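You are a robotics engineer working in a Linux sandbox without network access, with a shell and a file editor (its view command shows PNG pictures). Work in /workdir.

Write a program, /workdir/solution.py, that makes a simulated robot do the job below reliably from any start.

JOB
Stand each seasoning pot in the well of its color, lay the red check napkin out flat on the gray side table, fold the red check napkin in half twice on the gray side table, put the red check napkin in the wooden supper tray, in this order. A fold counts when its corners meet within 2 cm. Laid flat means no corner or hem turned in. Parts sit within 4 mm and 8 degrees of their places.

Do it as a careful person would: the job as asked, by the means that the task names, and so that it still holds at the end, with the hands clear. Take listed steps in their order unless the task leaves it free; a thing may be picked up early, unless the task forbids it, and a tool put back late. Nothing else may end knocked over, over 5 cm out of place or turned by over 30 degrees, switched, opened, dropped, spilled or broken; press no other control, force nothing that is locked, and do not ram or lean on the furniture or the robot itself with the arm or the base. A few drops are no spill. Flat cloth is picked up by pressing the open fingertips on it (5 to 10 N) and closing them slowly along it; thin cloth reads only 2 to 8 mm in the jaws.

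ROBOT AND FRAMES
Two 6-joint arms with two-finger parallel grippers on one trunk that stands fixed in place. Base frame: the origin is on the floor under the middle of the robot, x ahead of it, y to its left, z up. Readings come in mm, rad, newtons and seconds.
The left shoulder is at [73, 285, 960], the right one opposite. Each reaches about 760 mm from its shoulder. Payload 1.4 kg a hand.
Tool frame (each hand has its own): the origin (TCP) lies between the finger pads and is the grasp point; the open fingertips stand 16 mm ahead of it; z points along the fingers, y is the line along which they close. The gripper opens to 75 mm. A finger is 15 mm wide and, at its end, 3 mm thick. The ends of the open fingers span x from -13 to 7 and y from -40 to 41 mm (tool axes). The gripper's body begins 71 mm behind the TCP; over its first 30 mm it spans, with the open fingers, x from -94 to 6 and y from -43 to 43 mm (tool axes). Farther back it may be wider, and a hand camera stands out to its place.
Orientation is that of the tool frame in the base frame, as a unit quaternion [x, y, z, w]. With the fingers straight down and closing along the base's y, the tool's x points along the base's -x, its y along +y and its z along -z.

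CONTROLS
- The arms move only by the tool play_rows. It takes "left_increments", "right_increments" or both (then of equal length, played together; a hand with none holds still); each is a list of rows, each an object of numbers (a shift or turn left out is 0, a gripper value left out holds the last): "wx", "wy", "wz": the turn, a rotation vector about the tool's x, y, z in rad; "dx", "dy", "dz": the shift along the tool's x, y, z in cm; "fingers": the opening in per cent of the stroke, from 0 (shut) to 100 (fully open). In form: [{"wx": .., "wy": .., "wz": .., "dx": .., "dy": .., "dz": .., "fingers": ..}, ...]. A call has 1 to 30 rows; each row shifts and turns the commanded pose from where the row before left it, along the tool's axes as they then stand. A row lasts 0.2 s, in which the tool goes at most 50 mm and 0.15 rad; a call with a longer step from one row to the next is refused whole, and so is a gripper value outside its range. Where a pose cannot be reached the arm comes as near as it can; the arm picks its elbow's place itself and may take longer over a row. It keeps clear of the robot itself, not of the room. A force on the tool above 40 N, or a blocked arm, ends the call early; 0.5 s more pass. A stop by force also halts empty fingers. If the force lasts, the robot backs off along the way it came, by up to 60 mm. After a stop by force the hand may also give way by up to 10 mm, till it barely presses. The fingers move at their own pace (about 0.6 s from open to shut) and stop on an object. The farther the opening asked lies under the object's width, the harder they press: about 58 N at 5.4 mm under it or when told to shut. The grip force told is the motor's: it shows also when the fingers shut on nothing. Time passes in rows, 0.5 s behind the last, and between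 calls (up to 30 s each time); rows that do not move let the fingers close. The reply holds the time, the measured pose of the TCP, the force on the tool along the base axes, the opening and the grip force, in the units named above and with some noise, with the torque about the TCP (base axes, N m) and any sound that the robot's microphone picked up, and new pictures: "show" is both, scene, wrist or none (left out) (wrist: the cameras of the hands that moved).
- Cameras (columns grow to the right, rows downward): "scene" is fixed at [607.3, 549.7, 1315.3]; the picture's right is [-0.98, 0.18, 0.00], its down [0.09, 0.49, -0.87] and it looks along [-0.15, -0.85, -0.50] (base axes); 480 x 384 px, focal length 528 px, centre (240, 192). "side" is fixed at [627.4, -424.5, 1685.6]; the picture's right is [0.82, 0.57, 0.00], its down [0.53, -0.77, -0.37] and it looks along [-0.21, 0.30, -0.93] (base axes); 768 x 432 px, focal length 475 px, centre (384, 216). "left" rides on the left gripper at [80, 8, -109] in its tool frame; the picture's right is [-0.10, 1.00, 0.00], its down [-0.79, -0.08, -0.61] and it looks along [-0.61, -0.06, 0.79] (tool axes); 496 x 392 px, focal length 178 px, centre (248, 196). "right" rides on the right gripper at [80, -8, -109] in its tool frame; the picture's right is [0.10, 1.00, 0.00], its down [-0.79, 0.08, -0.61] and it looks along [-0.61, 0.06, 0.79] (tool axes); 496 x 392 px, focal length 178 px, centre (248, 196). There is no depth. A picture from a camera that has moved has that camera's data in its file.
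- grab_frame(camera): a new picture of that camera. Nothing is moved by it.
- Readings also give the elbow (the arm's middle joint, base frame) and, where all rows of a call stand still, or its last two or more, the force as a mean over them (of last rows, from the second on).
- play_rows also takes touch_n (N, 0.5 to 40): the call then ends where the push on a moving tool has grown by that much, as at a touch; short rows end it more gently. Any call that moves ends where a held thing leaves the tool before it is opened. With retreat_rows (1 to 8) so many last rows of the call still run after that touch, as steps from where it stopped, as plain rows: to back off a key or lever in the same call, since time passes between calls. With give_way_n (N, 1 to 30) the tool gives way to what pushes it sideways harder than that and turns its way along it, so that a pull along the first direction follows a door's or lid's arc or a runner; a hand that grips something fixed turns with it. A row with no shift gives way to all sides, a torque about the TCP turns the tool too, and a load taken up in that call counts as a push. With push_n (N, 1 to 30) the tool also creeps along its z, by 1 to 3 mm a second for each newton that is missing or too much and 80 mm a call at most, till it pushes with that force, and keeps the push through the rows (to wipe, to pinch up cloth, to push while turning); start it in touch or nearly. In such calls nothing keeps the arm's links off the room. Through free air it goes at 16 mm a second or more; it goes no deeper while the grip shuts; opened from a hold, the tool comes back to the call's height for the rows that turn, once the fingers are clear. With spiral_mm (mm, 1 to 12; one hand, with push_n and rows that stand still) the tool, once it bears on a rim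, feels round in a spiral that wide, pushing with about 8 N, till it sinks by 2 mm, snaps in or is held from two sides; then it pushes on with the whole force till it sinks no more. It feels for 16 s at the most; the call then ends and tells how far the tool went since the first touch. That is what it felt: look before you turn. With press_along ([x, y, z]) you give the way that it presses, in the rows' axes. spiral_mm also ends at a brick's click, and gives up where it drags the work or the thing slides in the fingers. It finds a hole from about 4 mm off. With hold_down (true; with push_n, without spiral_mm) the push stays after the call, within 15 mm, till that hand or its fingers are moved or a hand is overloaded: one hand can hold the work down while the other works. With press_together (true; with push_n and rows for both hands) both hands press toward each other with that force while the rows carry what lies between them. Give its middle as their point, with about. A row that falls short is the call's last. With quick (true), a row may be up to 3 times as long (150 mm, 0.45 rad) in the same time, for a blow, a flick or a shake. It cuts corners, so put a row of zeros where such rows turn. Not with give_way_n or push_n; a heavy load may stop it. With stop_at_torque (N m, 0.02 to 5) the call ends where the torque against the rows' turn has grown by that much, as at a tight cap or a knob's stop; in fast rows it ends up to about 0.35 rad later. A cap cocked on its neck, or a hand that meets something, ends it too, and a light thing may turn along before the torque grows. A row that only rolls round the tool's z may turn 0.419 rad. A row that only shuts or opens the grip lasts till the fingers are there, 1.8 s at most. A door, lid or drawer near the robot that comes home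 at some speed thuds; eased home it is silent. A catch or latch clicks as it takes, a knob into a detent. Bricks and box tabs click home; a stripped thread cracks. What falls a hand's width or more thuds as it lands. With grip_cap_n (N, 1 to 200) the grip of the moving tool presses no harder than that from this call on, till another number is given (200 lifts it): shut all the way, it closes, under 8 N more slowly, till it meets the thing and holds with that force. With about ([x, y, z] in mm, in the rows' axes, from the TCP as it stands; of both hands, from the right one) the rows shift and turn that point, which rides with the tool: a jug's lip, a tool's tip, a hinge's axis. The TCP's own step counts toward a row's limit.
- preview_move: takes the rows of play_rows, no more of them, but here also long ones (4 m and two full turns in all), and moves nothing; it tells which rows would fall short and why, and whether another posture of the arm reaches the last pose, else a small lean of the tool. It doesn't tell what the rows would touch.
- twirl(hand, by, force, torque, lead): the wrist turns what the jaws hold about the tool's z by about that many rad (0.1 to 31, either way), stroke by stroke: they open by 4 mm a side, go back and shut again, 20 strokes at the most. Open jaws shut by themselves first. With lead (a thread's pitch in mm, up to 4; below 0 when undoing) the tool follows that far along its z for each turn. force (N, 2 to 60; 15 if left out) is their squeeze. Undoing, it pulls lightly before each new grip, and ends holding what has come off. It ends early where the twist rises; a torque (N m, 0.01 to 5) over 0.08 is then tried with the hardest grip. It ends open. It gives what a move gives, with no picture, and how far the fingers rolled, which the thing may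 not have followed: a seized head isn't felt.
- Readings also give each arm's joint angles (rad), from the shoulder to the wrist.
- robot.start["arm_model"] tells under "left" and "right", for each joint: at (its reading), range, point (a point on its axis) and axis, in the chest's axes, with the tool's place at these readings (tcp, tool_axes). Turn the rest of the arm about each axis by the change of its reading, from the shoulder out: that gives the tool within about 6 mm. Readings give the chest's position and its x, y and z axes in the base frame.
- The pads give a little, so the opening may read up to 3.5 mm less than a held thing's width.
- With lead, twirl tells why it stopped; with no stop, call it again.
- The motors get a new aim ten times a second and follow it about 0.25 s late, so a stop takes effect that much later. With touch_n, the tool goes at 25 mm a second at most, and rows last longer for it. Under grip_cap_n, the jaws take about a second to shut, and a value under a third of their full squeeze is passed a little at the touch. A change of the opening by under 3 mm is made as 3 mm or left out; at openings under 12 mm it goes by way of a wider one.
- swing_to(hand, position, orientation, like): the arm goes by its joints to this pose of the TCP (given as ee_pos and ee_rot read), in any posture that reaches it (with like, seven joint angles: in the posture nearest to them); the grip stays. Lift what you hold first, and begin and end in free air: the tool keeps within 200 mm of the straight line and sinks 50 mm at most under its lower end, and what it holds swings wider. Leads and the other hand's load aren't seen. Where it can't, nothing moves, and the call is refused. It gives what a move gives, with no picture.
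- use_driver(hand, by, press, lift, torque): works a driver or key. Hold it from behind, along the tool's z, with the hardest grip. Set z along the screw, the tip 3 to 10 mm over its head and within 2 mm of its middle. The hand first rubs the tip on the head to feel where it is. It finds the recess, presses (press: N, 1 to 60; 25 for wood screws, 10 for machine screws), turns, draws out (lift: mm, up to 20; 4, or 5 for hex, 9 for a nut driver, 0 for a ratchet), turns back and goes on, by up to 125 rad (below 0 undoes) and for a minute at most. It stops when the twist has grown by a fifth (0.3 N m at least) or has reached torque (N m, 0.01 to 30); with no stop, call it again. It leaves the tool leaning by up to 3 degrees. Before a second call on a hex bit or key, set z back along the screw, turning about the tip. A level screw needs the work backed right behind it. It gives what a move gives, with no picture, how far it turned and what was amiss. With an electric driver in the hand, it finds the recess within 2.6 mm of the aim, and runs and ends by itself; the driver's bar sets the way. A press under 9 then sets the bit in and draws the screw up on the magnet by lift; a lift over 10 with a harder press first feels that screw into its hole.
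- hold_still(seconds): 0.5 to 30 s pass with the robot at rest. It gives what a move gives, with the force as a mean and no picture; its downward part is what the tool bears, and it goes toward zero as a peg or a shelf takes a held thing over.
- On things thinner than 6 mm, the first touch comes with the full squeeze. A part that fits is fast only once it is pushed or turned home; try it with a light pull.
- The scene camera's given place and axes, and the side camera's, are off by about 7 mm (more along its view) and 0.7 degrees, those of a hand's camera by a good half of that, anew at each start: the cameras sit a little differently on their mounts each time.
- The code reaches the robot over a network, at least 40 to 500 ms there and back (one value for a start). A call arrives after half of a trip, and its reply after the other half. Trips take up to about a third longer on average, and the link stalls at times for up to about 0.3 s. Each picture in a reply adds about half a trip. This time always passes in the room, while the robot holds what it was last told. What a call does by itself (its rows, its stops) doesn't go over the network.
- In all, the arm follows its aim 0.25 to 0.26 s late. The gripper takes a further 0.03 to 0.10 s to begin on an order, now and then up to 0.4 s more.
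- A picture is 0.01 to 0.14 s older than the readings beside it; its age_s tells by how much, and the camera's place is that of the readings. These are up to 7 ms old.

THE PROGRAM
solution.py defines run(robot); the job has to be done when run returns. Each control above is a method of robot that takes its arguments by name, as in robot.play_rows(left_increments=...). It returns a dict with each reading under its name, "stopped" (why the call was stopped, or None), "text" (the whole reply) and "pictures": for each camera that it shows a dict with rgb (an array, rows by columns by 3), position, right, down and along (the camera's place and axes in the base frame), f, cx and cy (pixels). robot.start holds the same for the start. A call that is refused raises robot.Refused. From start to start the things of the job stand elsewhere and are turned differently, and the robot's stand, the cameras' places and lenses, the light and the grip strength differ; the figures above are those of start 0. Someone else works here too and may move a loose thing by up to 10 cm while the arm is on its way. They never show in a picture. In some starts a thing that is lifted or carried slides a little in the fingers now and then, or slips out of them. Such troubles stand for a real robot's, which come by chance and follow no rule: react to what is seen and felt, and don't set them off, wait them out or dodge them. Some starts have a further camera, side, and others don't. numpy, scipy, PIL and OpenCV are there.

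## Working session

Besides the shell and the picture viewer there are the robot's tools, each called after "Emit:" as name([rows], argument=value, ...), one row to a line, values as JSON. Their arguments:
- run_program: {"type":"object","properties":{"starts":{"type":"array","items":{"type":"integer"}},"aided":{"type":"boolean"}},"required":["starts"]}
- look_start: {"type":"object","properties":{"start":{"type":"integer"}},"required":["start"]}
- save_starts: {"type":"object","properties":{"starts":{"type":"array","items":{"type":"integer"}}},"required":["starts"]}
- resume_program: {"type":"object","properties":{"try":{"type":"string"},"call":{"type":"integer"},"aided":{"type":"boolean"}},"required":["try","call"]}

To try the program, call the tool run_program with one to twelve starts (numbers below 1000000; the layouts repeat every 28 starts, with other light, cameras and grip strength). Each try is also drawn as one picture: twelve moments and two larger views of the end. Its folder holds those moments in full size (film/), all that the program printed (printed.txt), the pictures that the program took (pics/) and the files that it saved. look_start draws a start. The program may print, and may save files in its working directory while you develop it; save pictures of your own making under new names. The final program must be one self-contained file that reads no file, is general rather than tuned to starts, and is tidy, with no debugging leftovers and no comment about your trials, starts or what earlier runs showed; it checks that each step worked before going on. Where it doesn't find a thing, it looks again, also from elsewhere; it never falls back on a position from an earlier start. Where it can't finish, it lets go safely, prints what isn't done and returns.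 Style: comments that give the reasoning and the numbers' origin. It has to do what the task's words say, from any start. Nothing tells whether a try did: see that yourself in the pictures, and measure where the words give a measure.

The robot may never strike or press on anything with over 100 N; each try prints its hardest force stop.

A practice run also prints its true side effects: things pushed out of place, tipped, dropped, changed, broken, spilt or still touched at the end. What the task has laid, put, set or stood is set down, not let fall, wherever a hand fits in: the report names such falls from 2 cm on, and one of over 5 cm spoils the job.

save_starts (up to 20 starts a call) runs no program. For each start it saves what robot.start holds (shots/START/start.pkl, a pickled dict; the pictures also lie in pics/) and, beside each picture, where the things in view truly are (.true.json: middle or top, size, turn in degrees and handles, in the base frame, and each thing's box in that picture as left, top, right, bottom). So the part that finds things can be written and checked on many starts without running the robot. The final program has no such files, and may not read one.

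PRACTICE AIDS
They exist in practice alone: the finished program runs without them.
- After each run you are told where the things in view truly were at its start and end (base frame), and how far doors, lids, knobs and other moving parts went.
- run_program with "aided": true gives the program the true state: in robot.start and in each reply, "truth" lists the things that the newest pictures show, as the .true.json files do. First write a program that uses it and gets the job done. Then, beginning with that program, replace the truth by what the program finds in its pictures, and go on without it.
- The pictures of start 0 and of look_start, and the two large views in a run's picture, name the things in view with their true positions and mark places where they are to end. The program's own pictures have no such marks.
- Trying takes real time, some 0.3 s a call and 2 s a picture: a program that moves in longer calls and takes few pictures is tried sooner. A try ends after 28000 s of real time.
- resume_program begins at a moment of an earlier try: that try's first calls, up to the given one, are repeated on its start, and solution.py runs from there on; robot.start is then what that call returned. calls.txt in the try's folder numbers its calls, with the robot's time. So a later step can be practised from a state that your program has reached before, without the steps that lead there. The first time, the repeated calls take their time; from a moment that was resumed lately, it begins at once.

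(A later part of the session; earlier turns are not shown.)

```bash
cd /workdir; cat > summ2.py <<'E'
import pickle,json,glob,os
for i in list(range(21,40)):
    s=pickle.load(open(f'shots/{i}/start.pkl','rb'))
    th={}
    for f in glob.glob(f'shots/{i}/pics/*.true.json'):
        for t in json.load(open(f))['things']:
            th[t['name']+('_top' if 'top' in t else '')]=t
    t=th.get('wooden supper tray');n=th.get('red check napkin')
    print(i,len(s['pictures']),'tray',t['centre'][:2],t['yaw'],[(k[0],[int(v) for v in t['centre'][:2]]) for k,t in sorted(th.items()) if 'seasoning' in k],n['centre'][:2], 'side' in s['pictures'] and s['pictures']['side']['position'].round(), s['pictures']['scene']['position'].round())
E
python3 summ2.py
python3 - <<'E'
import cv2,numpy as np
for cam,sz in (('scene',(400,320)),('side',(480,270))):
    ims=[]
    for i in range(28):
        im=cv2.imread(f'/workdir/shots/{i}/pics/000_{cam}.png')
        if im is None: im=np.zeros((10,10,3),np.uint8)
        im=cv2.resize(im,sz,interpolation=cv2.INTER_AREA); cv2.putText(im,str(i),(5,20),0,0.7,(0,255,255),2); ims.append(im)
    for k in range(2):
        sub=ims[k*16:k*16+16]
        while len(sub)<16: sub.append(np.zeros_like(ims[0]))
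        cv2.imwrite(f'/workdir/m_{cam}{k}.png',np.vstack([np.hstack(sub[r*4:r*4+4]) for r in range(4)]))
E
```

```text
21 4 tray [530.0, -430.0] -90.0 [('b', [315, -247]), ('g', [383, -172]), ('r', [323, -488]), ('w', [310, -398])] [468.0, -109.0] [ 570.   29. 1691.] [ 418.  520. 1330.]
22 4 tray [530.0, -380.0] -90.0 [('b', [435, -218]), ('g', [348, -304]), ('r', [319, -493]), ('w', [310, -396])] [509.0, -88.0] [ 404. -322. 2092.] [ 524.  554. 1847.]
23 4 tray [530.0, -330.0] -90.0 [('b', [411, -123]), ('g', [311, -274]), ('r', [346, -208]), ('w', [347, -409])] [560.0, 12.0] [ 314.  159. 2061.] [ 368.  583. 1360.]
24 4 tray [580.0, -330.0] -90.0 [('b', [417, -159]), ('g', [351, -240]), ('r', [397, -442]), ('w', [388, -359])] [528.0, 26.0] [ 601. -166. 1738.] [ 520.  588. 1342.]
25 4 tray [580.0, -480.0] -90.0 [('b', [496, -282]), ('g', [381, -435]), ('r', [380, -528]), ('w', [426, -249])] [549.0, -175.0] [ 562. -146. 1730.] [ 626.  389. 1415.]
26 4 tray [530.0, -480.0] -90.0 [('b', [349, -401]), ('g', [333, -311]), ('r', [347, -525]), ('w', [411, -325])] [545.0, -208.0] [ 557. -233. 1735.] [ 561.  357. 1476.]
27 4 tray [530.0, -380.0] -90.0 [('b', [330, -359]), ('g', [335, -204]), ('r', [344, -500]), ('w', [384, -142])] [523.0, -29.0] [ 324.  -10. 1729.] [ 384.  522. 1370.]
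28 4 tray [580.0, -380.0] -90.0 [('b', [431, -206]), ('g', [460, -122]), ('r', [360, -457]), ('w', [400, -352])] [564.0, -43.0] [ 576. -309. 1727.] [ 515.  415. 1515.]
29 4 tray [530.0, -330.0] -90.0 [('b', [359, -157]), ('g', [331, -216]), ('r', [346, -380]), ('w', [321, -299])] [485.0, -67.0] [ 542.  176. 1682.] [ 472.  831. 1624.]
30 4 tray [530.0, -380.0] -90.0 [('b', [310, -197]), ('g', [311, -328]), ('r', [338, -493]), ('w', [329, -428])] [563.0, -46.0] [  54. -407. 2018.] [ 566.  328. 1558.]
31 4 tray [530.0, -330.0] -90.0 [('b', [348, -172]), ('g', [334, -265]), ('r', [343, -420]), ('w', [364, -115])] [453.0, 10.0] [ 332.  -79. 1746.] [ 555.  510. 1432.]
32 4 tray [580.0, -380.0] -90.0 [('b', [424, -107]), ('g', [377, -335]), ('r', [358, -482]), ('w', [375, -416])] [566.0, -34.0] [ 610. -411. 1698.] [ 542.  545. 1345.]
33 4 tray [530.0, -380.0] -90.0 [('b', [333, -273]), ('g', [343, -176]), ('r', [313, -474]), ('w', [345, -388])] [476.0, -38.0] [ 571. -354. 1700.] [ 524.  319. 1580.]
34 4 tray [480.0, -330.0] -90.0 [('b', [294, -382]), ('g', [297, -172]), ('r', [256, -237]), ('w', [245, -316])] [423.0, 13.0] [ 242.  686. 1172.] [ 497.  181. 1683.]
35 4 tray [530.0, -430.0] -90.0 [('b', [349, -370]), ('g', [292, -379]), ('r', [324, -436]), ('w', [454, -269])] [510.0, -151.0] [ 476. -124. 1738.] [ 546.  509. 1324.]
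36 4 tray [580.0, -380.0] -90.0 [('b', [411, -136]), ('g', [390, -257]), ('r', [388, -383]), ('w', [368, -444])] [611.0, -31.0] [ 163.  -88. 1703.] [ 591.  317. 1578.]
37 4 tray [530.0, -480.0] -90.0 [('b', [380, -275]), ('g', [322, -404]), ('r', [338, -586]), ('w', [346, -505])] [538.0, -178.0] [ 565.  -99. 2082.] [ 546.  252. 1571.]
38 4 tray [530.0, -430.0] -90.0 [('b', [328, -318]), ('g', [392, -276]), ('r', [320, -549]), ('w', [329, -483])] [516.0, -100.0] [ 573. -396. 1710.] [ 520.  345. 1528.]
39 4 tray [530.0, -380.0] -90.0 [('b', [341, -324]), ('g', [407, -169]), ('r', [311, -495]), ('w', [345, -416])] [509.0, -111.0] [ 156.   94. 2051.] [ 550.  313. 1579.]
```

View /workdir/m_scene0.png

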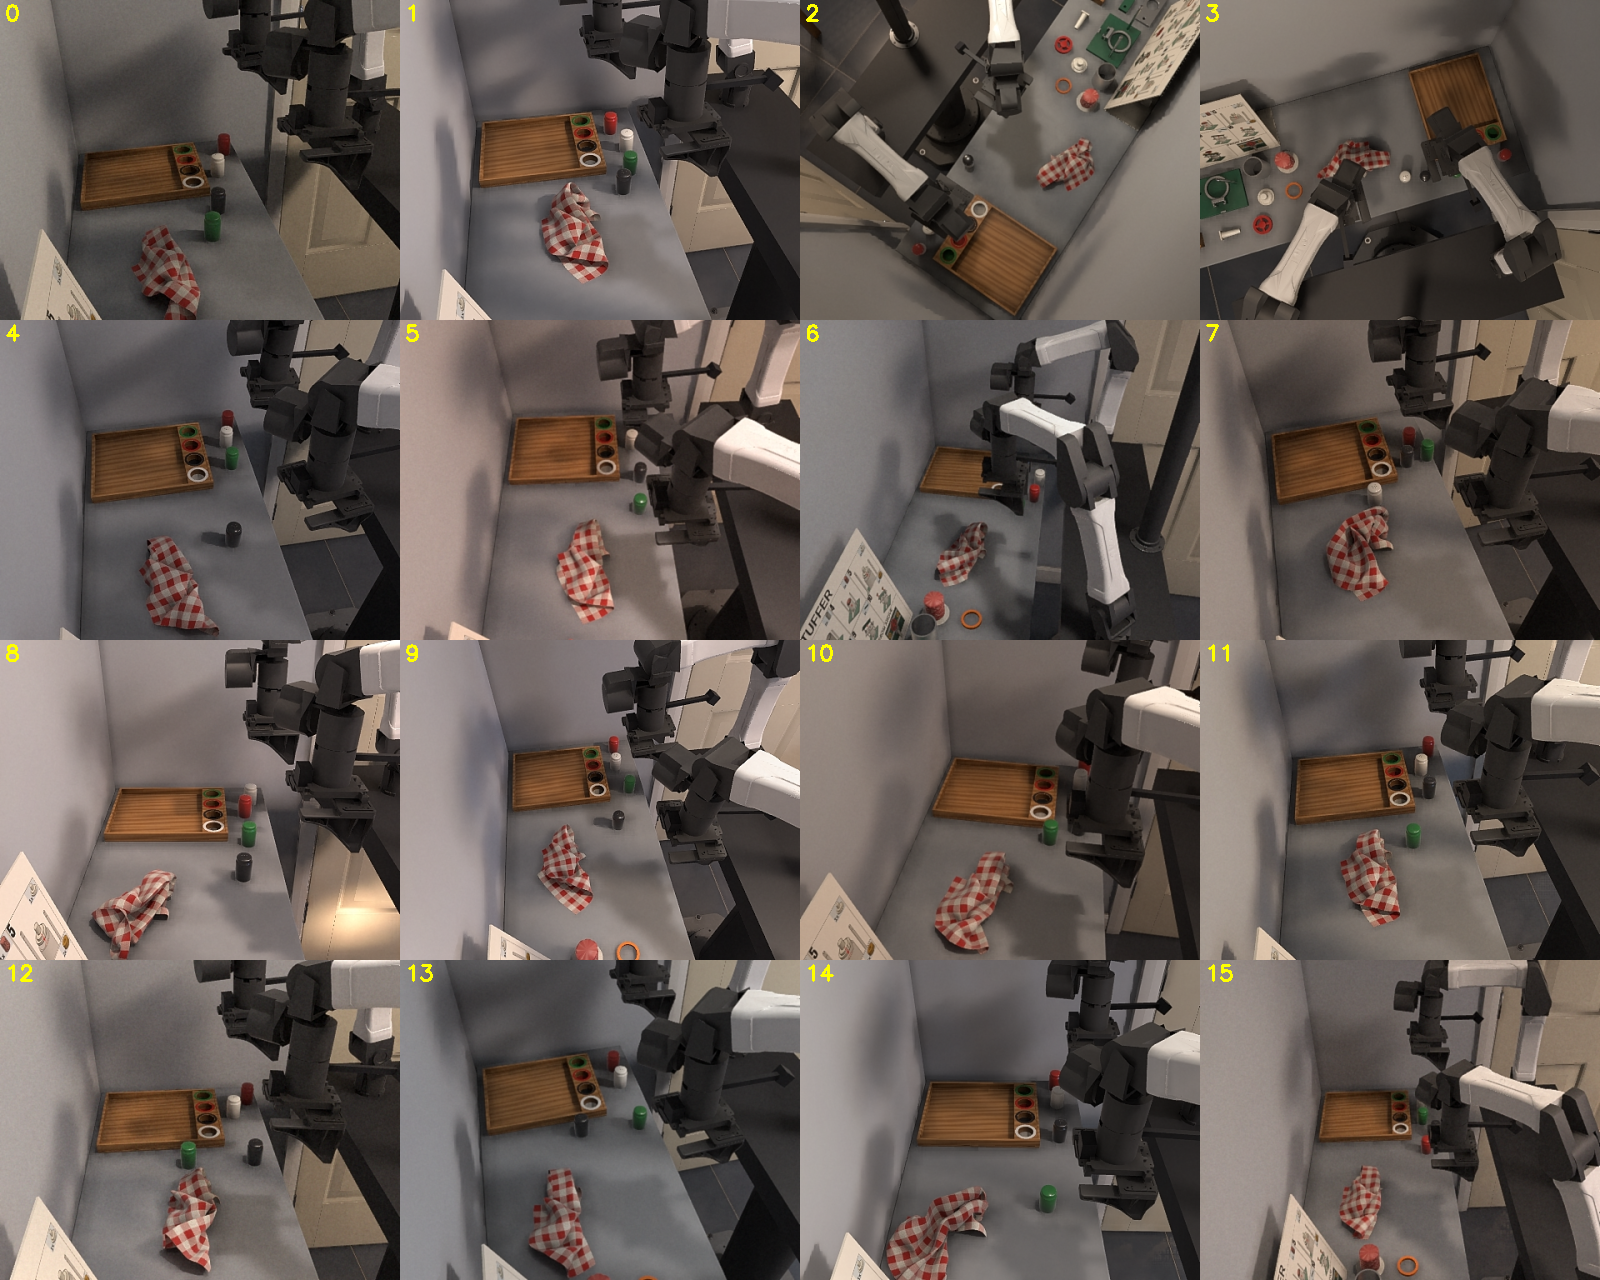

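View /workdir/m_side0.png

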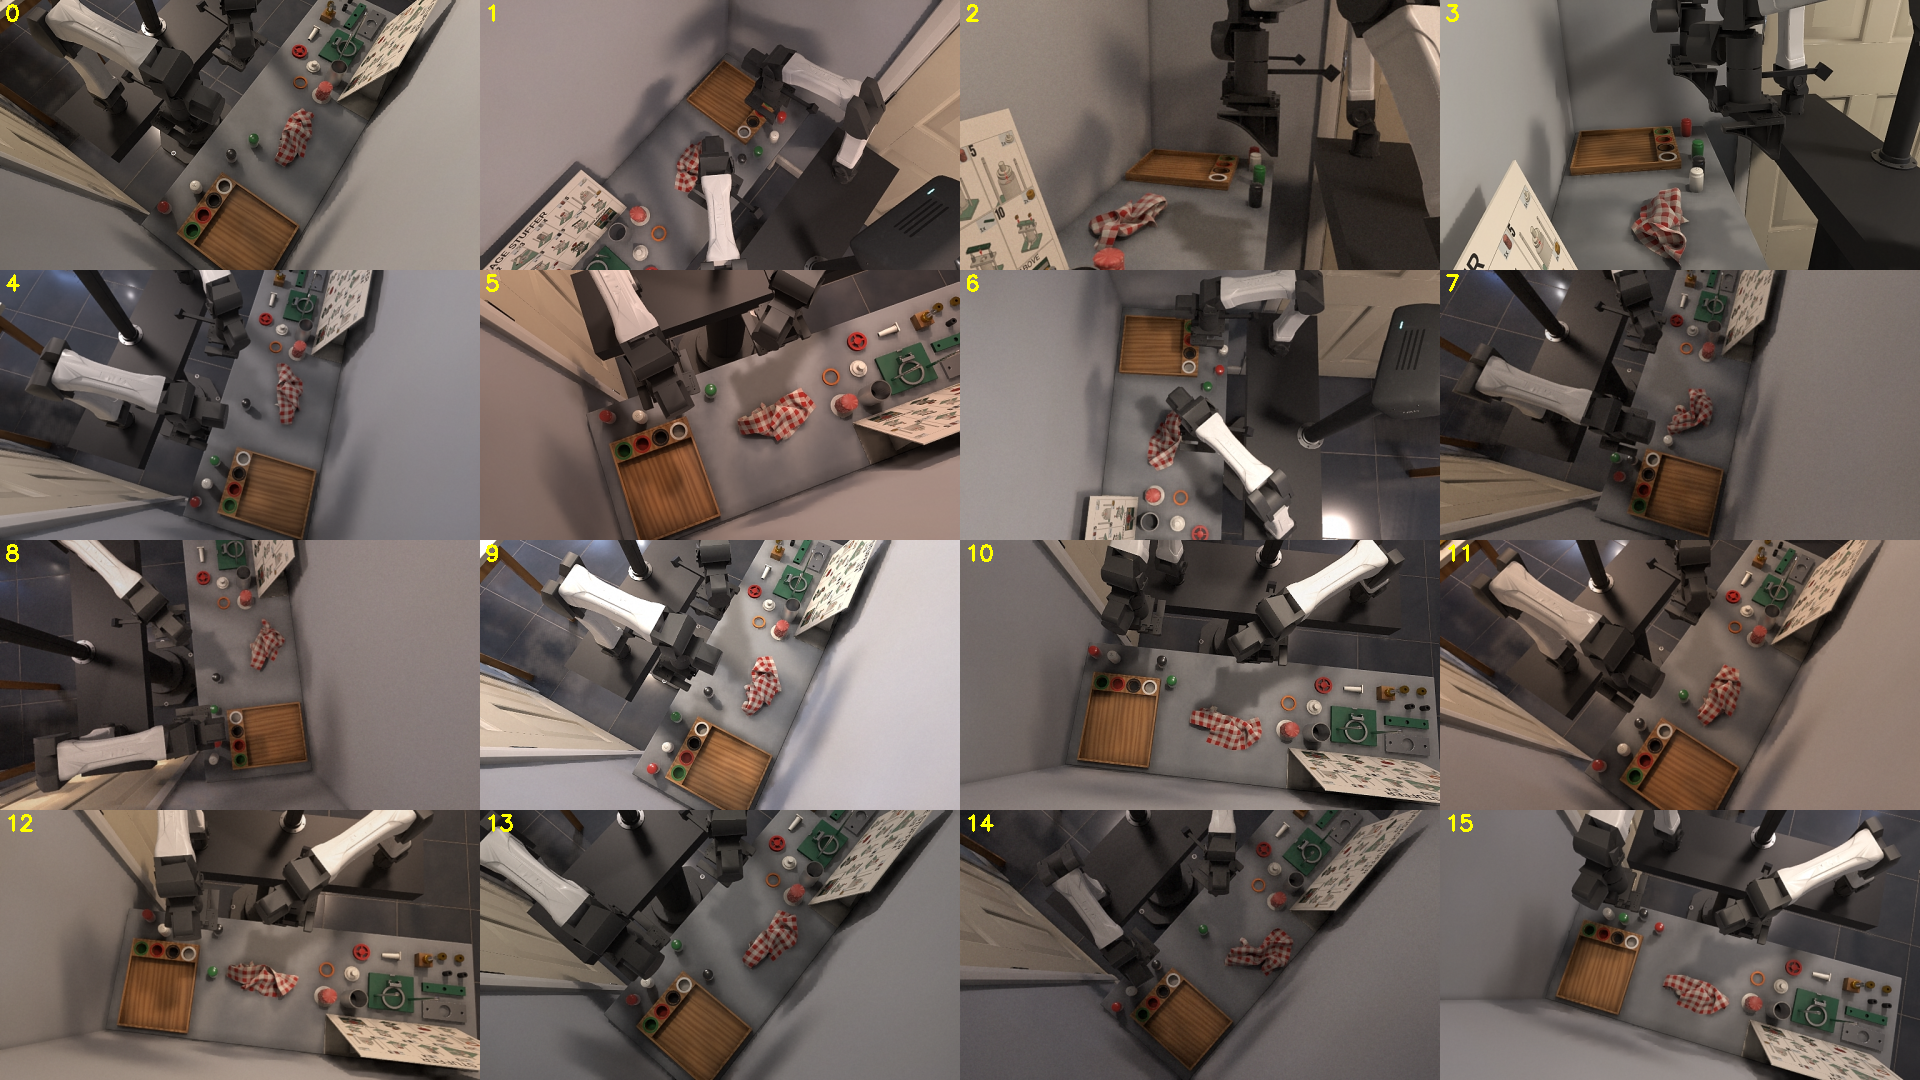

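```bash
cd /workdir; python3 - <<'E'
import cv2,numpy as np
a=cv2.imread('shots/10/pics/000_side.png'); 
cv2.imwrite('v1.png',cv2.resize(a,None,fx=2,fy=2,interpolation=cv2.INTER_CUBIC))
a=cv2.imread('shots/10/pics/000_left.png');b=cv2.imread('shots/10/pics/000_right.png')
cv2.imwrite('v2.png',cv2.resize(np.hstack([a,b]),None,fx=1.8,fy=1.8,interpolation=cv2.INTER_CUBIC))
a=cv2.imread('shots/2/pics/000_side.png'); 
cv2.imwrite('v3.png',cv2.resize(a,None,fx=2,fy=2,interpolation=cv2.INTER_CUBIC))
E
```

```text
(no output)
```

View /workdir/v1.png

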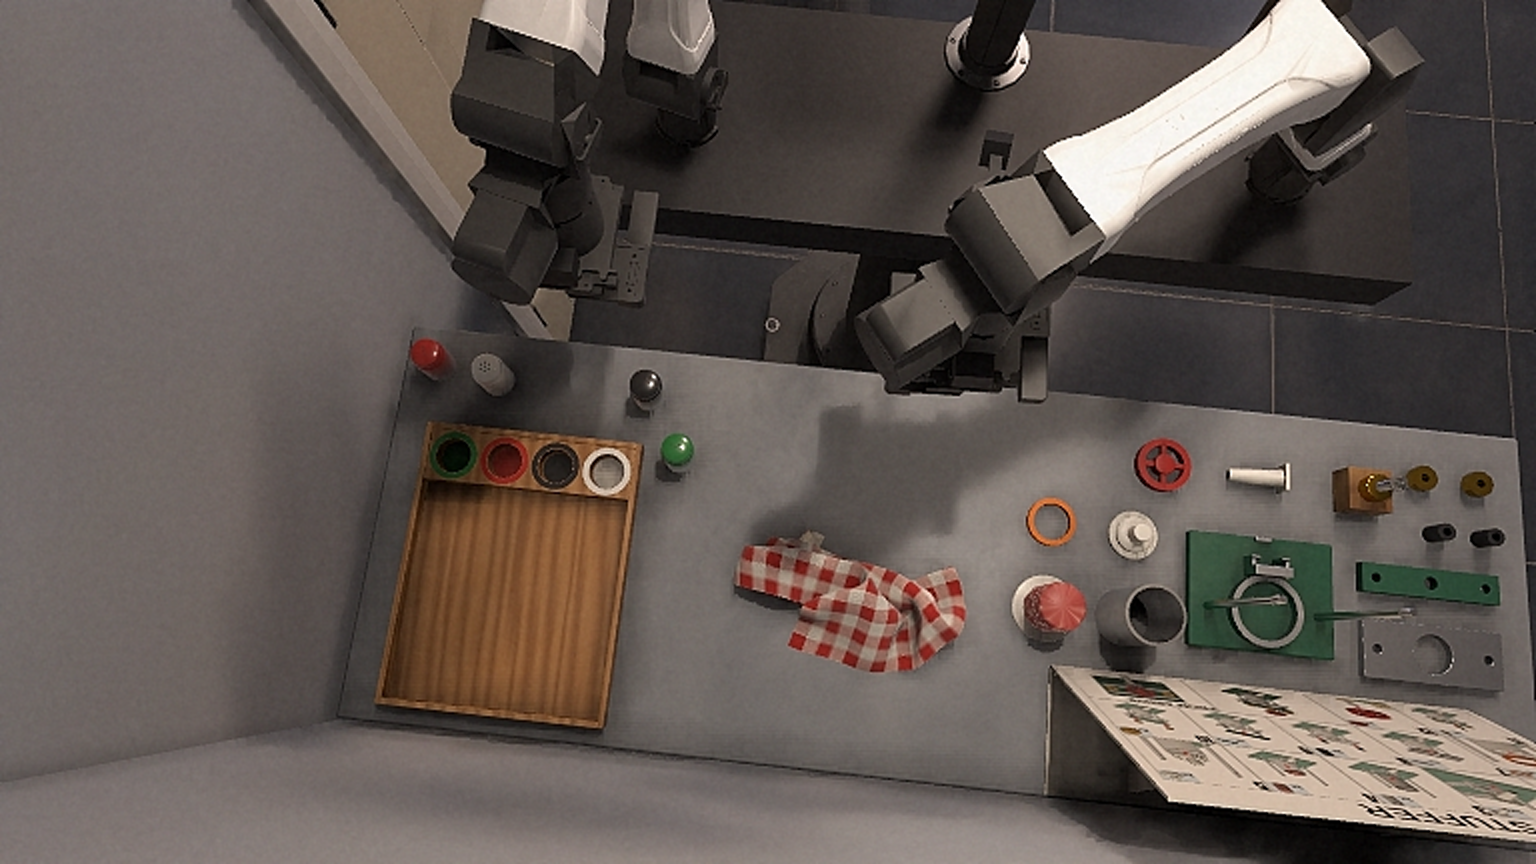

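View /workdir/v2.png

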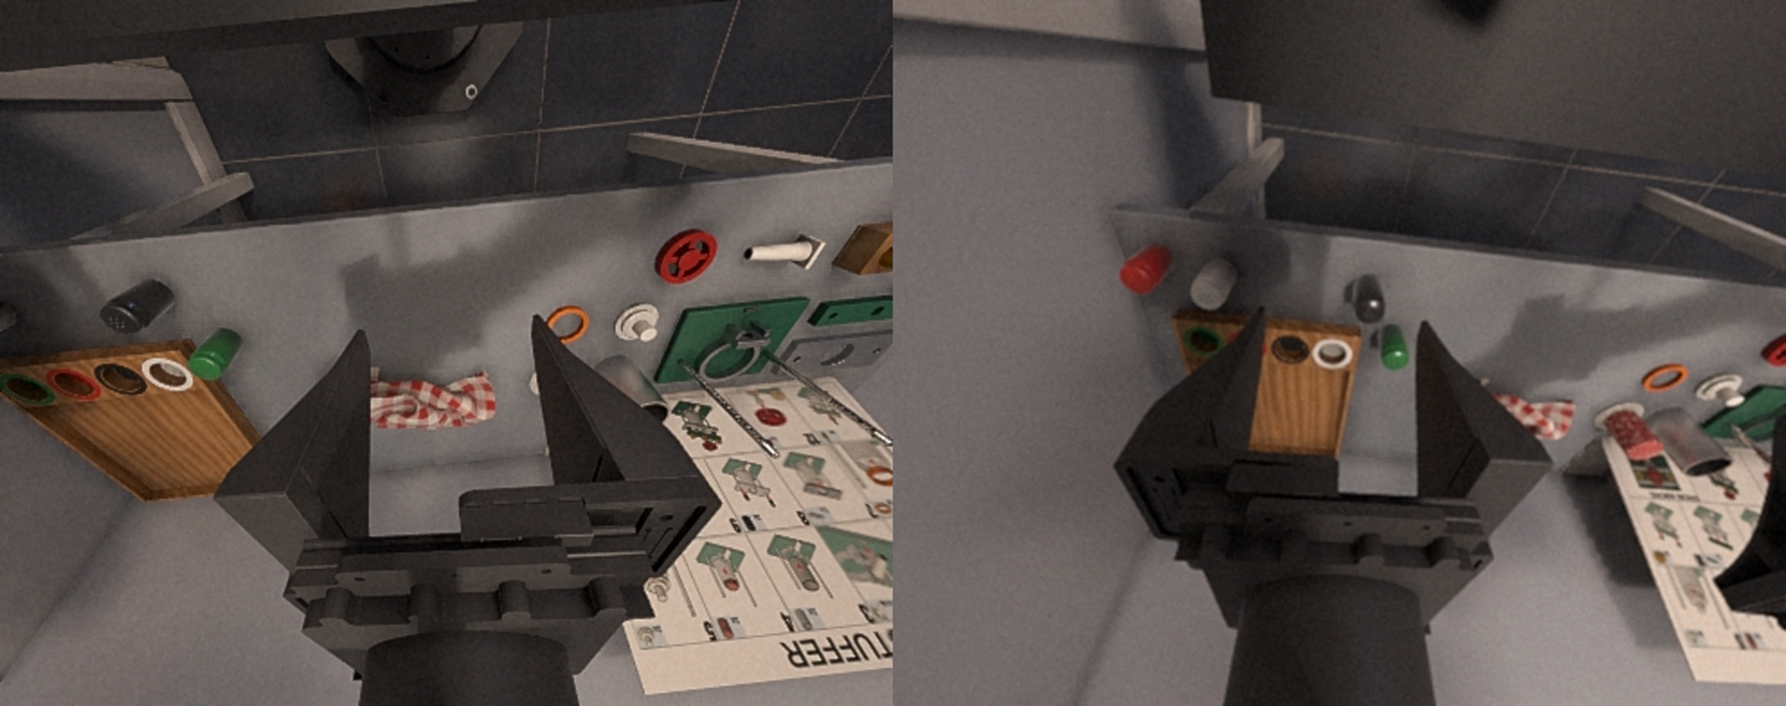

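View /workdir/v3.png

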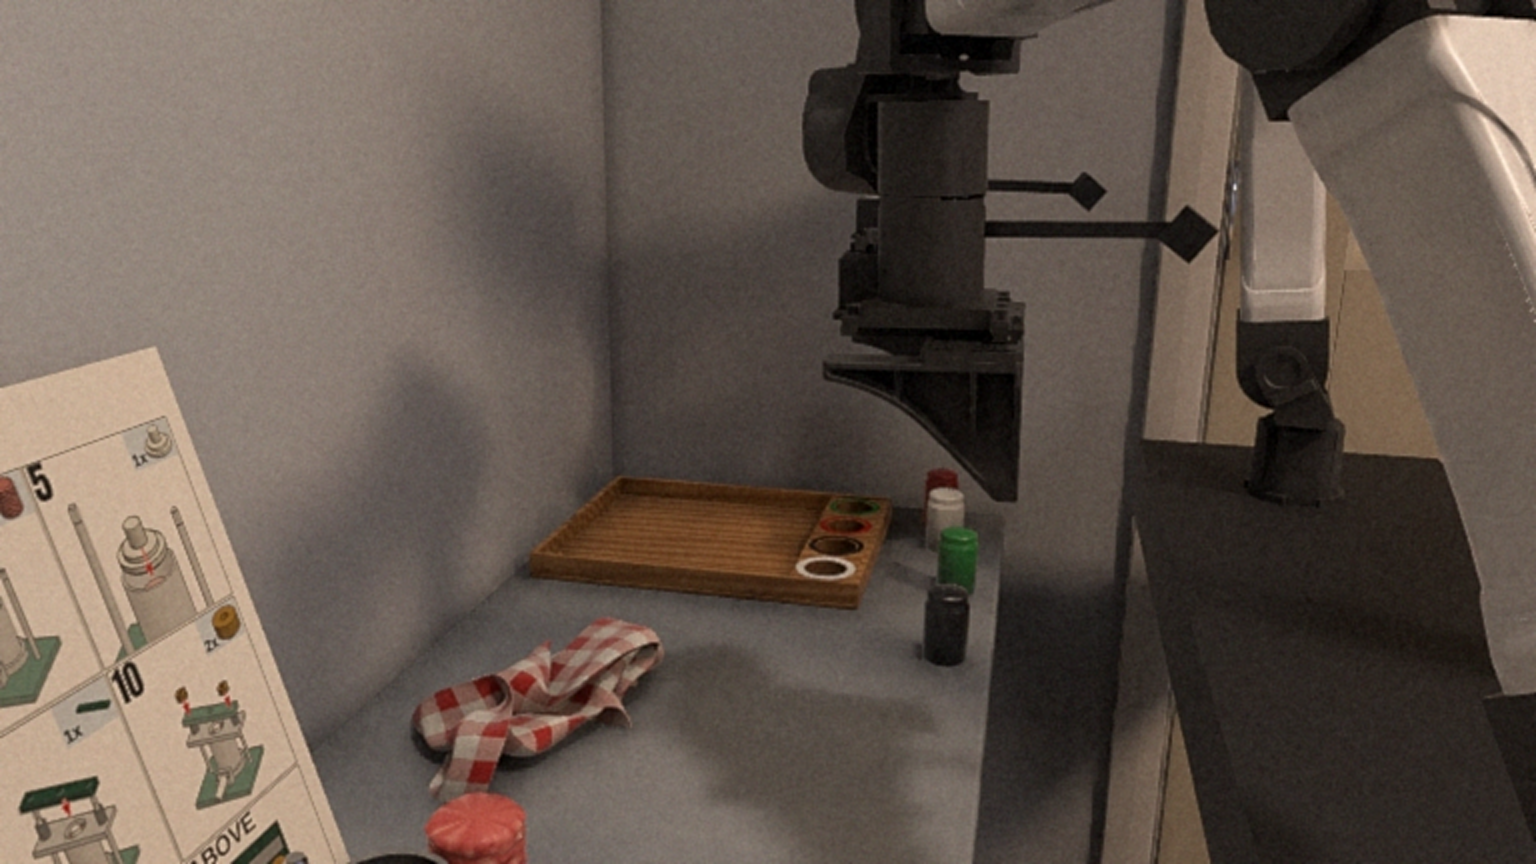

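```bash
mkdir -p /workdir/dev && cd /workdir/dev && cat > kin0.py <<'E'
import pickle,numpy as np
from scipy.spatial.transform import Rotation as Ro
np.set_printoptions(precision=3,suppress=True,linewidth=160)
def fk(m,q):
    R=np.eye(3);p=np.zeros(3);pts=[];axs=[]
    for i in range(7):
        a=np.array(m['axis'][i]);c=np.array(m['point'][i])
        pts.append(R@c+p);axs.append(R@a)
        if np.linalg.norm(a)<.5: continue
        Ri=Ro.from_rotvec(a/np.linalg.norm(a)*(q[i]-m['at'][i])).as_matrix()
        p=p+R@(c-Ri@c);R=R@Ri
    return R@np.array(m['tcp'])+p,R@np.array(m['tool_axes']).T,np.array(pts),np.array(axs)
if __name__=='__main__':
  for i in (0,1,5):
    s=pickle.load(open(f'../shots/{i}/start.pkl','rb'))
    for h in ('left','right'):
        m=s['arm_model'][h]
        p,R,pts,ax=fk(m,[0,0,0,np.pi/2,np.pi/2,np.pi/2,0])
        print(i,h,p,R.ravel()); 
        if i==0: print(pts,ax)
E
python3 kin0.py
```

```text
0 left [280.952 300.059  83.723] [-1.  0. -0.  0.  1. -0.  0. -0. -1.]
[[ 60.    300.    -40.9  ]
 [ 79.99  300.008   0.   ]
 [ 79.99  300.008   0.   ]
 [ 79.978 299.971 263.988]
 [324.988 299.956 323.968]
 [364.494 300.028 249.929]
 [325.019 300.066 214.667]] [[ 0.  0. -1.]
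 [-0.  1.  0.]
 [ 0.  0.  0.]
 [-0.  1. -0.]
 [-0.  1. -0.]
 [ 1.  0. -0.]
 [ 0.  0.  1.]]
0 right [ 281.027 -299.983   83.662] [-1.  0.  0.  0.  1. -0. -0. -0. -1.]
[[  60.    -300.     -40.9  ]
 [  80.026 -300.012    0.   ]
 [  80.026 -300.012    0.   ]
 [  80.012 -299.925  264.029]
 [ 325.046 -299.968  323.977]
 [ 364.494 -300.031  249.974]
 [ 324.988 -299.942  214.676]] [[ 0.  0.  1.]
 [-0.  1.  0.]
 [ 0.  0.  0.]
 [-0.  1.  0.]
 [-0.  1. -0.]
 [-1. -0.  0.]
 [ 0. -0. -1.]]
1 left [281.025 299.989  83.698] [-1. -0.  0. -0.  1. -0. -0. -0. -1.]
1 right [ 281.065 -299.95    83.678] [-1. -0.  0. -0.  1.  0. -0.  0. -1.]
5 left [280.988 299.981  83.675] [-1.  0. -0.  0.  1. -0.  0. -0. -1.]
5 right [ 280.96  -300.044   83.706] [-1.  0. -0.  0.  1. -0.  0. -0. -1.]
```

```bash
cd /workdir && cat > dev/base0.py <<'E'
import time, json, pickle
import numpy as np
from scipy.spatial.transform import Rotation as Ro
np.set_printoptions(precision=1,suppress=True,linewidth=160)

def pose_of(r,h):
    return np.array(r[h+'_ee_pos'],float), Ro.from_quat(r[h+'_ee_rot']).as_matrix()
def aim(az,tilt=0.,roll=0.):
    R0=np.diag([-1.,1,-1])
    return Ro.from_euler('z',az,degrees=True).as_matrix()@Ro.from_euler('y',-tilt,degrees=True).as_matrix()@R0@Ro.from_euler('z',roll,degrees=True).as_matrix()
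def rows_between(p0,R0,p1,R1,step=40,turn=.12,fingers=None,n=None):
    rv=Ro.from_matrix(R0.T@R1).as_rotvec()
    n=n or max(1,int(np.ceil(max(np.linalg.norm(p1-p0)/step,np.linalg.norm(rv)/turn))))
    rows=[];R=R0
    for i in range(n):
        d=R.T@(p1-p0)/n/10;w=rv/n
        row=dict(dx=d[0],dy=d[1],dz=d[2],wx=w[0],wy=w[1],wz=w[2])
        if fingers is not None: row['fingers']=fingers
        rows.append({k:float(v) for k,v in row.items()});R=R@Ro.from_rotvec(w).as_matrix()
    return rows
E
cat dev/base0.py > solution.py; cat >> solution.py <<'E'
def run(robot):
    r=robot.start
    print(r.keys())
    def show(tag,r,h='right'):
        p,R=pose_of(r,h);print(tag,r['t'],p,np.degrees(Ro.from_matrix(R@aim(0).T).as_rotvec()),r[h+'_ft_force'],r['stopped'],round(time.time()-t0,1))
    t0=time.time()
    show('s',r)
    for i in range(4):
        r=robot.play_rows(right_increments=[{}]);show('zero',r)
    print(r['text']);print(r.keys())
    for i in range(3):
        r=robot.play_rows(right_increments=[{'dx':-2}]);show('+x20',r)
    for i in range(3):
        r=robot.play_rows(right_increments=[{'dx':2}]);show('-x20',r)
    for i in range(4):
        r=robot.play_rows(right_increments=[{'dz':.2}]);show('-z2',r)
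    for i in range(4):
        r=robot.play_rows(right_increments=[{'dz':-.2}]);show('+z2',r)
    for i in range(4):
        r=robot.play_rows(right_increments=[{'dy':.2}]);show('+y2',r)
    for i in range(4):
        r=robot.play_rows(right_increments=[{'dy':-.2}]);show('-y2',r)
    print(robot.preview_move(right_increments=[{'dx':-30}]))
    p,R=pose_of(r,'left')
    r=robot.play_rows(left_increments=rows_between(p,R,np.array([250,250,1000.]),aim(0)));show('L',r,'left')
    for tgt,Rt in (([400,-380,900],aim(0)),([450,-380,870],aim(0)),([480,-380,850],aim(0,20)),([480,-380,850],aim(30,20)),([430,-250,900],aim(10,30)),([430,-150,950],aim(25,30)),([500,-100,900],aim(25,40))):
        p,R=pose_of(r,'right')
        r=robot.play_rows(right_increments=rows_between(p,R,np.array(tgt,float),Rt),show='wrist');show(str(tgt),r)
    print(r['truth'])
    for c in ('scene','side','left'):
        g=robot.grab_frame(camera=c);print(g.keys(),g['text'][:300],time.time()-t0)
E
```

```text
(no output)
```

Emit:
run_program(starts=[0], aided=true)

```text
start 0: the program ran to its end; ended at 37 s after 38 calls; force stops 0; side effects: none; picture: runs/003_start0/film.png
truly, at the start (base frame, mm): white seasoning pot middle [400.0, -352.0, 768.0], turned -81.0 degrees; black seasoning pot middle [431.0, -206.0, 768.0], turned -16.0 degrees; red seasoning pot middle [360.0, -457.0, 768.0], turned -40.0 degrees; green seasoning pot middle [460.0, -122.0, 768.0], turned 116.0 degrees; red check napkin middle [564.0, -43.0, 760.0], its own corners [[528.0, -45.0, 751.0], [586.0, -106.0, 741.0], [626.0, -69.0, 741.0], [582.0, 73.0, 742.0]], 19% lying open; gray side table top [535.0, 65.0, 740.0], turned -90.0 degrees; wooden supper tray top [607.0, -380.0, 745.0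], turned -90.0 degrees; piston ring middle [470.0, 170.0, 744.0], turned -90.0 degrees; hand wheel middle [397.0, 285.0, 747.0], turned -90.0 degrees; roll of ground lamb middle [560.0, 167.0, 777.0], turned -90.0 degrees; piston middle [475.0, 255.0, 757.0], turned -90.0 degrees; wooden supper tray middle [580.0, -380.0, 752.0], turned -90.0 degrees; small ceramic coaster middle [560.0, 167.0, 743.0], turned 0.0 degrees; stuffer barrel middle [560.0, 249.0, 782.0], turned -90.0 degrees; stuffing nozzle middle [400.0, 382.0, 750.0], turned 0.0 degrees
truly, at the end (base frame, mm): white seasoning pot middle [400.0, -352.0, 768.0], turned -81.0 degrees; black seasoning pot middle [431.0, -206.0, 768.0], turned -16.0 degrees; red seasoning pot middle [360.0, -457.0, 768.0], turned -40.0 degrees; green seasoning pot middle [460.0, -122.0, 768.0], turned 116.0 degrees; red check napkin middle [564.0, -43.0, 760.0], its own corners [[528.0, -45.0, 751.0], [586.0, -106.0, 741.0], [626.0, -69.0, 741.0], [582.0, 73.0, 742.0]], 19% lying open; gray side table top [535.0, 65.0, 740.0], turned -90.0 degrees; wooden supper tray top [607.0, -380.0, 745.0], turned -90.0 degrees; hand wheel middle [397.0, 285.0, 747.0], turned -90.0 degrees; roll of ground lamb middle [560.0, 167.0, 777.0], turned -90.0 degrees; wooden supper tray middle [580.0, -380.0, 752.0], turned -90.0 degrees; piston ring middle [470.0, 170.0, 744.0], turned -90.0 degrees; small ceramic coaster middle [560.0, 167.0, 743.0], turned 0.0 degrees; stuffing nozzle middle [400.0, 382.0, 750.0], turned 0.0 degrees; piston middle [475.0, 255.0, 757.0], turned -90.0 degrees; spindle middle [405.0, 490.0, 784.0], turned 0.0 degrees; spindle holder middle [405.0, 490.0, 755.0], turned -90.0 degrees
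name': 'black seasoning pot', 'centre': [431.0, -206.0, 768.0], 'size': [34.0, 34.0, 57.0], 'yaw': -16.0, 'tilt': 0, 'foot_top_z': [740.0, 797.0]}, {'name': 'red seasoning pot', 'centre': [360.0, -457.0, 768.0], 'size': [34.0, 34.0, 57.0], 'yaw': -40.0, 'tilt': 0, 'foot_top_z': [740.0, 797.0]}, {'name': 'green seasoning pot', 'centre': [460.0, -122.0, 768.0], 'size': [34.0, 34.0, 57.0], 'yaw': 116.0, 'tilt': 0, 'foot_top_z': [740.0, 797.0]}, {'name': 'red check napkin', 'centre': [564.0, -43.0, 760.0], 'corners': [[579.0, 76.0, 755.0], [529.0, 79.0, 748.0], [550.0, -134.0, 755.0], [591.0, -134.0, 758.0]], 'top_z': 797.0, 'own_corners': [[528.0, -45.0, 751.0], [586.0, -106.0, 741.0], [626.0, -69.0, 741.0], [582.0, 73.0, 742.0]], 'lies_open': 0.19}, {'name': 'gray side table', 'top': [535.0, 65.0, 740.0], 'size': [1200.0, 410.0], 'yaw': -90.0}, {'name': 'wooden supper tray', 'top': [607.0, -380.0, 745.0], 'size': [212.0, 218.0], 'yaw': -90.0}, {'name': 'hand wheel', 'centre': [397.0, 285.0, 747.0], 'size': [56.0, 56.0, 14.0], 'yaw': -90.0, 'tilt': 0, 'foot_top_z': [740.0, 754.0]}, {'name': 'roll of ground lamb', 'centre': [560.0, 167.0, 777.0], 'size': [46.0, 46.0, 62.0], 'yaw': -90.0, 'tilt': 0, 'foot_top_z': [746.0, 808.0]}, {'name': 'wooden supper tray', 'centre': [580.0, -380.0, 752.0], 'size': [228.0, 288.0, 24.0], 'yaw': -90.0, 'tilt': 0, 'foot_top_z': [740.0, 764.0]}, {'name': 'piston ring', 'centre': [470.0, 170.0, 744.0], 'size': [50.0, 50.0, 8.0], 'yaw': -90.0, 'tilt': 0, 'foot_top_z': [740.0, 748.0]}, {'name': 'small ceramic coaster', 'centre': [560.0, 167.0, 743.0], 'size': [68.0, 68.0, 6.0], 'yaw': 0.0, 'tilt': 0, 'foot_top_z': [740.0, 746.0]}, {'name': 'stuffing nozzle', 'centre': [400.0, 382.0, 750.0], 'size': [28.0, 56.0, 28.0], 'yaw': 0.0, 'tilt': 8, 'foot_top_z':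 [733.0, 768.0]}, {'name': 'piston', 'centre': [475.0, 255.0, 757.0], 'size': [50.0, 50.0, 34.0], 'yaw': -90.0, 'tilt': 0, 'foot_top_z': [740.0, 774.0]}, {'name': 'spindle', 'centre': [405.0, 490.0, 784.0], 'size': [28.0, 28.0, 77.0], 'yaw': 0.0, 'tilt': 0, 'foot_top_z': [746.0, 823.0]}, {'name': 'spindle holder', 'centre': [405.0, 490.0, 755.0], 'size': [44.0, 44.0, 30.0], 'yaw': -90.0, 'tilt': 0, 'foot_top_z': [740.0, 770.0]}]
dict_keys(['stopped', 'text', 'taken', 'truth', 'pictures']) taken 24.202831029891968
dict_keys(['stopped', 'text', 'taken', 'truth', 'pictures']) taken 24.799542665481567
dict_keys(['stopped', 'text', 'taken', 'truth', 'pictures']) taken 25.380009412765503
```

```bash
cd /workdir/runs/003_start0; ls . pics film; cut -c1-700 printed.txt | head -70; head -5 calls.txt | cut -c1-300
```

```text
.:
calls.txt
film
film.png
pics
printed.txt
solution.py

film:
00_0s.png
01_5s.png
02_5s.png
03_11s.png
04_16s.png
05_22s.png
06_22s.png
07_27s.png
08_33s.png
09_36s.png
10_36s.png
11_37s.png

pics:
000_left.json
000_left.png
000_right.json
000_right.png
000_scene.json
000_scene.png
000_side.json
000_side.png
033_right.json
033_right.png
035_right.json
035_right.png
036_right.json
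036_right.png
037_right.json
037_right.png
038_right.json
038_right.png
040_right.json
040_right.png
041_right.json
041_right.png
042_scene.json
042_scene.png
043_side.json
043_side.png
044_left.json
044_left.png
dict_keys(['stopped', 'text', 't', 'left_ee_pos', 'left_ee_rot', 'left_ft_force', 'left_moment', 'left_gripper_width', 'left_grasp_force', 'left_joint angles', 'left_elbow', 'right_ee_pos', 'right_ee_rot', 'right_ft_force', 'right_moment', 'right_gripper_width', 'right_grasp_force', 'right_joint angles', 'right_elbow', 'chest position', 'chest axes', 'truth', 'pictures', 'arm_model'])
s 0.0 [ 300.9 -256.  1009. ] [ 0.2 -0.1  0. ] [-0.3, 0.2, 0.4] None 0.0
zero 0.8 [ 300.9 -256.1 1009.1] [ 0.2 -0.1  0. ] [-0.5, 0.3, -1.5] None 0.5
zero 1.7 [ 300.9 -256.1 1009.1] [ 0.2 -0.1  0. ] [-0.3, -0.6, -0.7] None 1.1
zero 2.6 [ 300.9 -256.1 1009.1] [ 0.2 -0.1  0. ] [-0.7, 0.4, 0.0] None 1.6
zero 3.5 [ 300.9 -256.1 1009.1] [ 0.2 -0.1  0. ] [-0.1, -0.8, -0.6] None 2.1
t: 3.5
left_ee_pos: [273.4, 3.3, 957.5]
left_ee_rot: [0.001, 1.0, -0.001, 0.002]
left_ft_force: [-0.4, 0.7, 1.3]
left_mean force: [-0.17, 0.05, -0.29]
left_moment: [-0.01, 0.02, 0.03]
left_gripper_width: 75.0
left_grasp_force: 0.0
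left_joint angles: [0.857, 0.471, 0.0, 1.328, 1.339, 1.573, 0.855]
left_elbow: [152.0, 194.0, 1195.0]
right_ee_pos: [300.9, -256.1, 1009.1]
right_ee_rot: [0.0, 1.0, 0.002, 0.001]
right_ft_force: [-0.1, -0.8, -0.6]
right_mean force: [-0.48, 0.25, 0.19]
right_moment: [-0.02, 0.0, 0.02]
right_gripper_width: 75.0
right_grasp_force: 0.2
right_joint angles: [0.15, 0.063, 0.0, 1.646, 1.429, 1.567, 0.15]
right_elbow: [96.1, -294.1, 1223.0]
right joints allow a turn about the tool's z of: [1.92, -2.269]
chest position: [0.0, -0.1, 960.2]
chest axes: [[1.0, 0.0, 0.0], [0.0, 1.0, 0.0], [0.0, 0.0, 1.0]]
dict_keys(['stopped', 'text', 't', 'left_ee_pos', 'left_ee_rot', 'left_ft_force', 'left_mean force', 'left_moment', 'left_gripper_width', 'left_grasp_force', 'left_joint angles', 'left_elbow', 'right_ee_pos', 'right_ee_rot', 'right_ft_force', 'right_mean force', 'right_moment', 'right_gripper_width', 'right_grasp_force', 'right_joint angles', 'right_elbow', "right joints allow a turn about the tool's z of", 'chest position', 'chest axes', 'truth', 'pictures'])
+x20 4.4 [ 321.5 -257.  1008.7] [ 0.3 -0.3  0. ] [-3.8, -0.6, -1.0] None 2.7
+x20 5.3 [ 340.8 -257.3 1008.4] [ 0.3 -0.3  0. ] [-3.5, -0.4, -1.4] None 3.1
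+x20 6.2 [ 360.7 -256.1 1008.5] [ 0.2 -0.3 -0.1] [-3.3, -0.1, -1.7] None 3.8
-x20 7.1 [ 341.2 -256.5 1008.2] [0.2 0.  0.1] [2.9, 0.0, 0.5] None 4.4
-x20 8.0 [ 320.1 -257.  1009.8] [0.2 0.1 0.1] [3.5, 0.0, 1.6] None 5.0
-x20 8.9 [ 299.6 -256.4 1010. ] [0.2 0.1 0.1] [3.4, -0.4, 0.5] None 5.4
-z2 9.8 [ 299.5 -256.  1007.9] [0.2 0.1 0.1] [1.3, -0.3, 0.7] None 5.8
-z2 10.7 [ 300.4 -256.  1006.8] [0.2 0.  0.1] [0.2, 0.2, 1.1] None 6.2
-z2 11.6 [ 301.  -256.4 1004.3] [ 0.2 -0.1  0. ] [-1.3, 1.0, 0.4] None 6.7
-z2 12.4 [ 300.7 -255.7 1001.7] [ 0.2 -0.1  0.1] [1.3, 0.1, 0.0] None 7.1
+z2 13.3 [ 300.5 -256.1 1002.7] [ 0.2 -0.1  0. ] [-0.4, -0.9, -0.6] None 7.5
+z2 14.3 [ 301.4 -255.8 1005.3] [ 0.3 -0.2  0. ] [1.0, 0.1, -0.1] None 8.0
+z2 15.2 [ 300.7 -256.  1006. ] [ 0.3 -0.2  0. ] [-1.7, 0.3, -1.1] None 8.4
+z2 16.1 [ 300.9 -256.2 1008.3] [ 0.3 -0.2  0. ] [-1.6, 0.4, -0.4] None 8.8
+y2 17.0 [ 301.5 -254.5 1008.3] [ 0.3 -0.2  0.1] [-1.9, -1.0, -1.3] None 9.3
+y2 18.0 [ 301.  -252.8 1008.3] [ 0.3 -0.2  0.1] [-0.9, -0.6, -0.2] None 9.8
+y2 18.9 [ 300.9 -250.3 1008.3] [ 0.3 -0.3  0.1] [1.2, -0.8, -0.4] None 10.2
+y2 19.7 [ 300.9 -247.6 1008.5] [ 0.3 -0.2  0.1] [-1.4, -0.2, -1.4] None 10.6
-y2 20.6 [ 301.1 -249.6 1008.9] [ 0.3 -0.2  0. ] [0.4, 0.3, 0.3] None 11.0
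-y2 21.5 [ 301.2 -251.  1008.8] [ 0.3 -0.1  0. ] [1.6, 0.4, 1.0] None 11.4
-y2 22.4 [ 301.2 -252.8 1008.7] [ 0.3 -0.1  0. ] [0.2, 0.6, -0.2] None 12.0
-y2 23.3 [ 301.7 -254.9 1008.7] [ 0.3 -0.1 -0.1] [1.3, 1.0, 1.7] None 12.4
{'stopped': None, 'text': 'right hand would fall short: row 1 (row 1: joint 4 at its end (1 is at the shoulder); short by 203.0 mm and 0.0 rad; no clear posture reaches the last pose from here)', 'right hand would fall short': 'row 1 (row 1: joint 4 at its end (1 is at the shoulder); short by 203.0 mm and 0.0 rad; no clear posture reaches the last pose from here)', 'truth': [{'name': 'white seasoning pot', 'centre': [400.0, -352.0, 768.0], 'size': [34.0, 34.0, 57.0], 'yaw': -81.0, 'tilt': 0, 'foot_top_z': [740.0, 797.0]}, {'name': 'black seasoning pot', 'centre': [431.0, -206.0, 768.0], 'size': [34.0, 34.0, 57.0], 'yaw': -16.0, 'tilt': 0, 'foot_top_z': [740.0, 797.0]}, {'name': 'red seasonin
L 25.6 [ 251.5  251.7 1003.1] [ 0.2 -0.5  0. ] [2.7, -1.1, 0.9] None 13.5
[400, -380, 900] 27.3 [ 398.4 -381.6  900.3] [-0.2 -0.3 -0.1] [-4.4, 0.5, -0.5] None 14.7
[450, -380, 870] 28.5 [ 451.4 -377.9  868.9] [-0.2 -0.2  0.1] [-4.7, 0.6, -0.4] None 15.7
[480, -380, 850] 29.9 [ 478.9 -380.8  849.3] [  0.1 -19.2   0. ] [3.6, -1.0, 0.4] None 17.7
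[480, -380, 850] 31.7 [ 481.  -380.3  851.8] [  5.2 -20.2  29.7] [-2.4, 1.1, -0.5] None 19.8
[430, -250, 900] 33.2 [ 429.5 -249.8  899.6] [  2.8 -29.4  10.1] [3.6, 0.7, -1.0] None 21.5
[430, -150, 950] 34.6 [ 431.  -147.7  949.3] [  6.4 -29.7  24.1] [-3.2, -0.7, -0.8] None 22.7
[500, -100, 900] 36.0 [ 497.7 -101.   899.4] [  8.7 -39.6  24. ] [-0.4, -0.8, 1.6] None 23.8
[{'name': 'white seasoning pot', 'centre': [400.0, -352.0, 768.0], 'size': [34.0, 34.0, 57.0], 'yaw': -81.0, 'tilt': 0, 'foot_top_z': [740.0, 797.0]}, {'name': 'black seasoning pot', 'centre': [431.0, -206.0, 768.0], 'size': [34.0, 34.0, 57.0], 'yaw': -16.0, 'tilt': 0, 'foot_top_z': [740.0, 797.0]}, {'name': 'red seasoning pot', 'centre': [360.0, -457.0, 768.0], 'size': [34.0, 34.0, 57.0], 'yaw': -40.0, 'tilt': 0, 'foot_top_z': [740.0, 797.0]}, {'name': 'green seasoning pot', 'centre': [460.0, -122.0, 768.0], 'size': [34.0, 34.0, 57.0], 'yaw': 116.0, 'tilt': 0, 'foot_top_z': [740.0, 797.0]}, {'name': 'red check napkin', 'centre': [564.0, -43.0, 760.0], 'corners': [[579.0, 76.0, 755.0], [529.
dict_keys(['stopped', 'text', 'taken', 'truth', 'pictures']) taken 24.202831029891968
dict_keys(['stopped', 'text', 'taken', 'truth', 'pictures']) taken 24.799542665481567
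dict_keys(['stopped', 'text', 'taken', 'truth', 'pictures']) taken 25.380009412765503
1 0.8 s play_rows
2 1.7 s play_rows
3 2.6 s play_rows
4 3.5 s play_rows
5 4.4 s play_rows
```

```bash
cd /workdir; cat > dev/mont.py <<'E'
import sys,cv2,numpy as np,os
def mont(files,out='/workdir/v.png',cols=3,scale=1.0,labels=None):
    ims=[cv2.imread(f) if isinstance(f,str) else f for f in files]
    ims=[cv2.resize(i,None,fx=scale,fy=scale,interpolation=cv2.INTER_CUBIC if scale>1 else cv2.INTER_AREA) for i in ims]
    H=max(i.shape[0] for i in ims);W=max(i.shape[1] for i in ims)
    rows=(len(ims)+cols-1)//cols
    o=np.zeros((rows*H,min(cols,len(ims))*W,3),np.uint8)
    for k,i in enumerate(ims):
        i=i.copy()
        lab=labels[k] if labels else (os.path.basename(files[k])[:-4] if isinstance(files[k],str) else str(k))
        cv2.putText(i,str(lab),(4,16),0,0.55,(0,255,255),2)
        o[k//cols*H:k//cols*H+i.shape[0],k%cols*W:k%cols*W+i.shape[1]]=i
    cv2.imwrite(out,o)
if __name__=='__main__':
    mont(sys.argv[3:],cols=int(sys.argv[1]),scale=float(sys.argv[2]))
E
python3 dev/mont.py 3 1.2 runs/003_start0/pics/0{33,35,36,37,38,40,41}_right.png runs/003_start0/pics/044_left.png  runs/003_start0/pics/042_scene.png
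```

```text
(no output)
```

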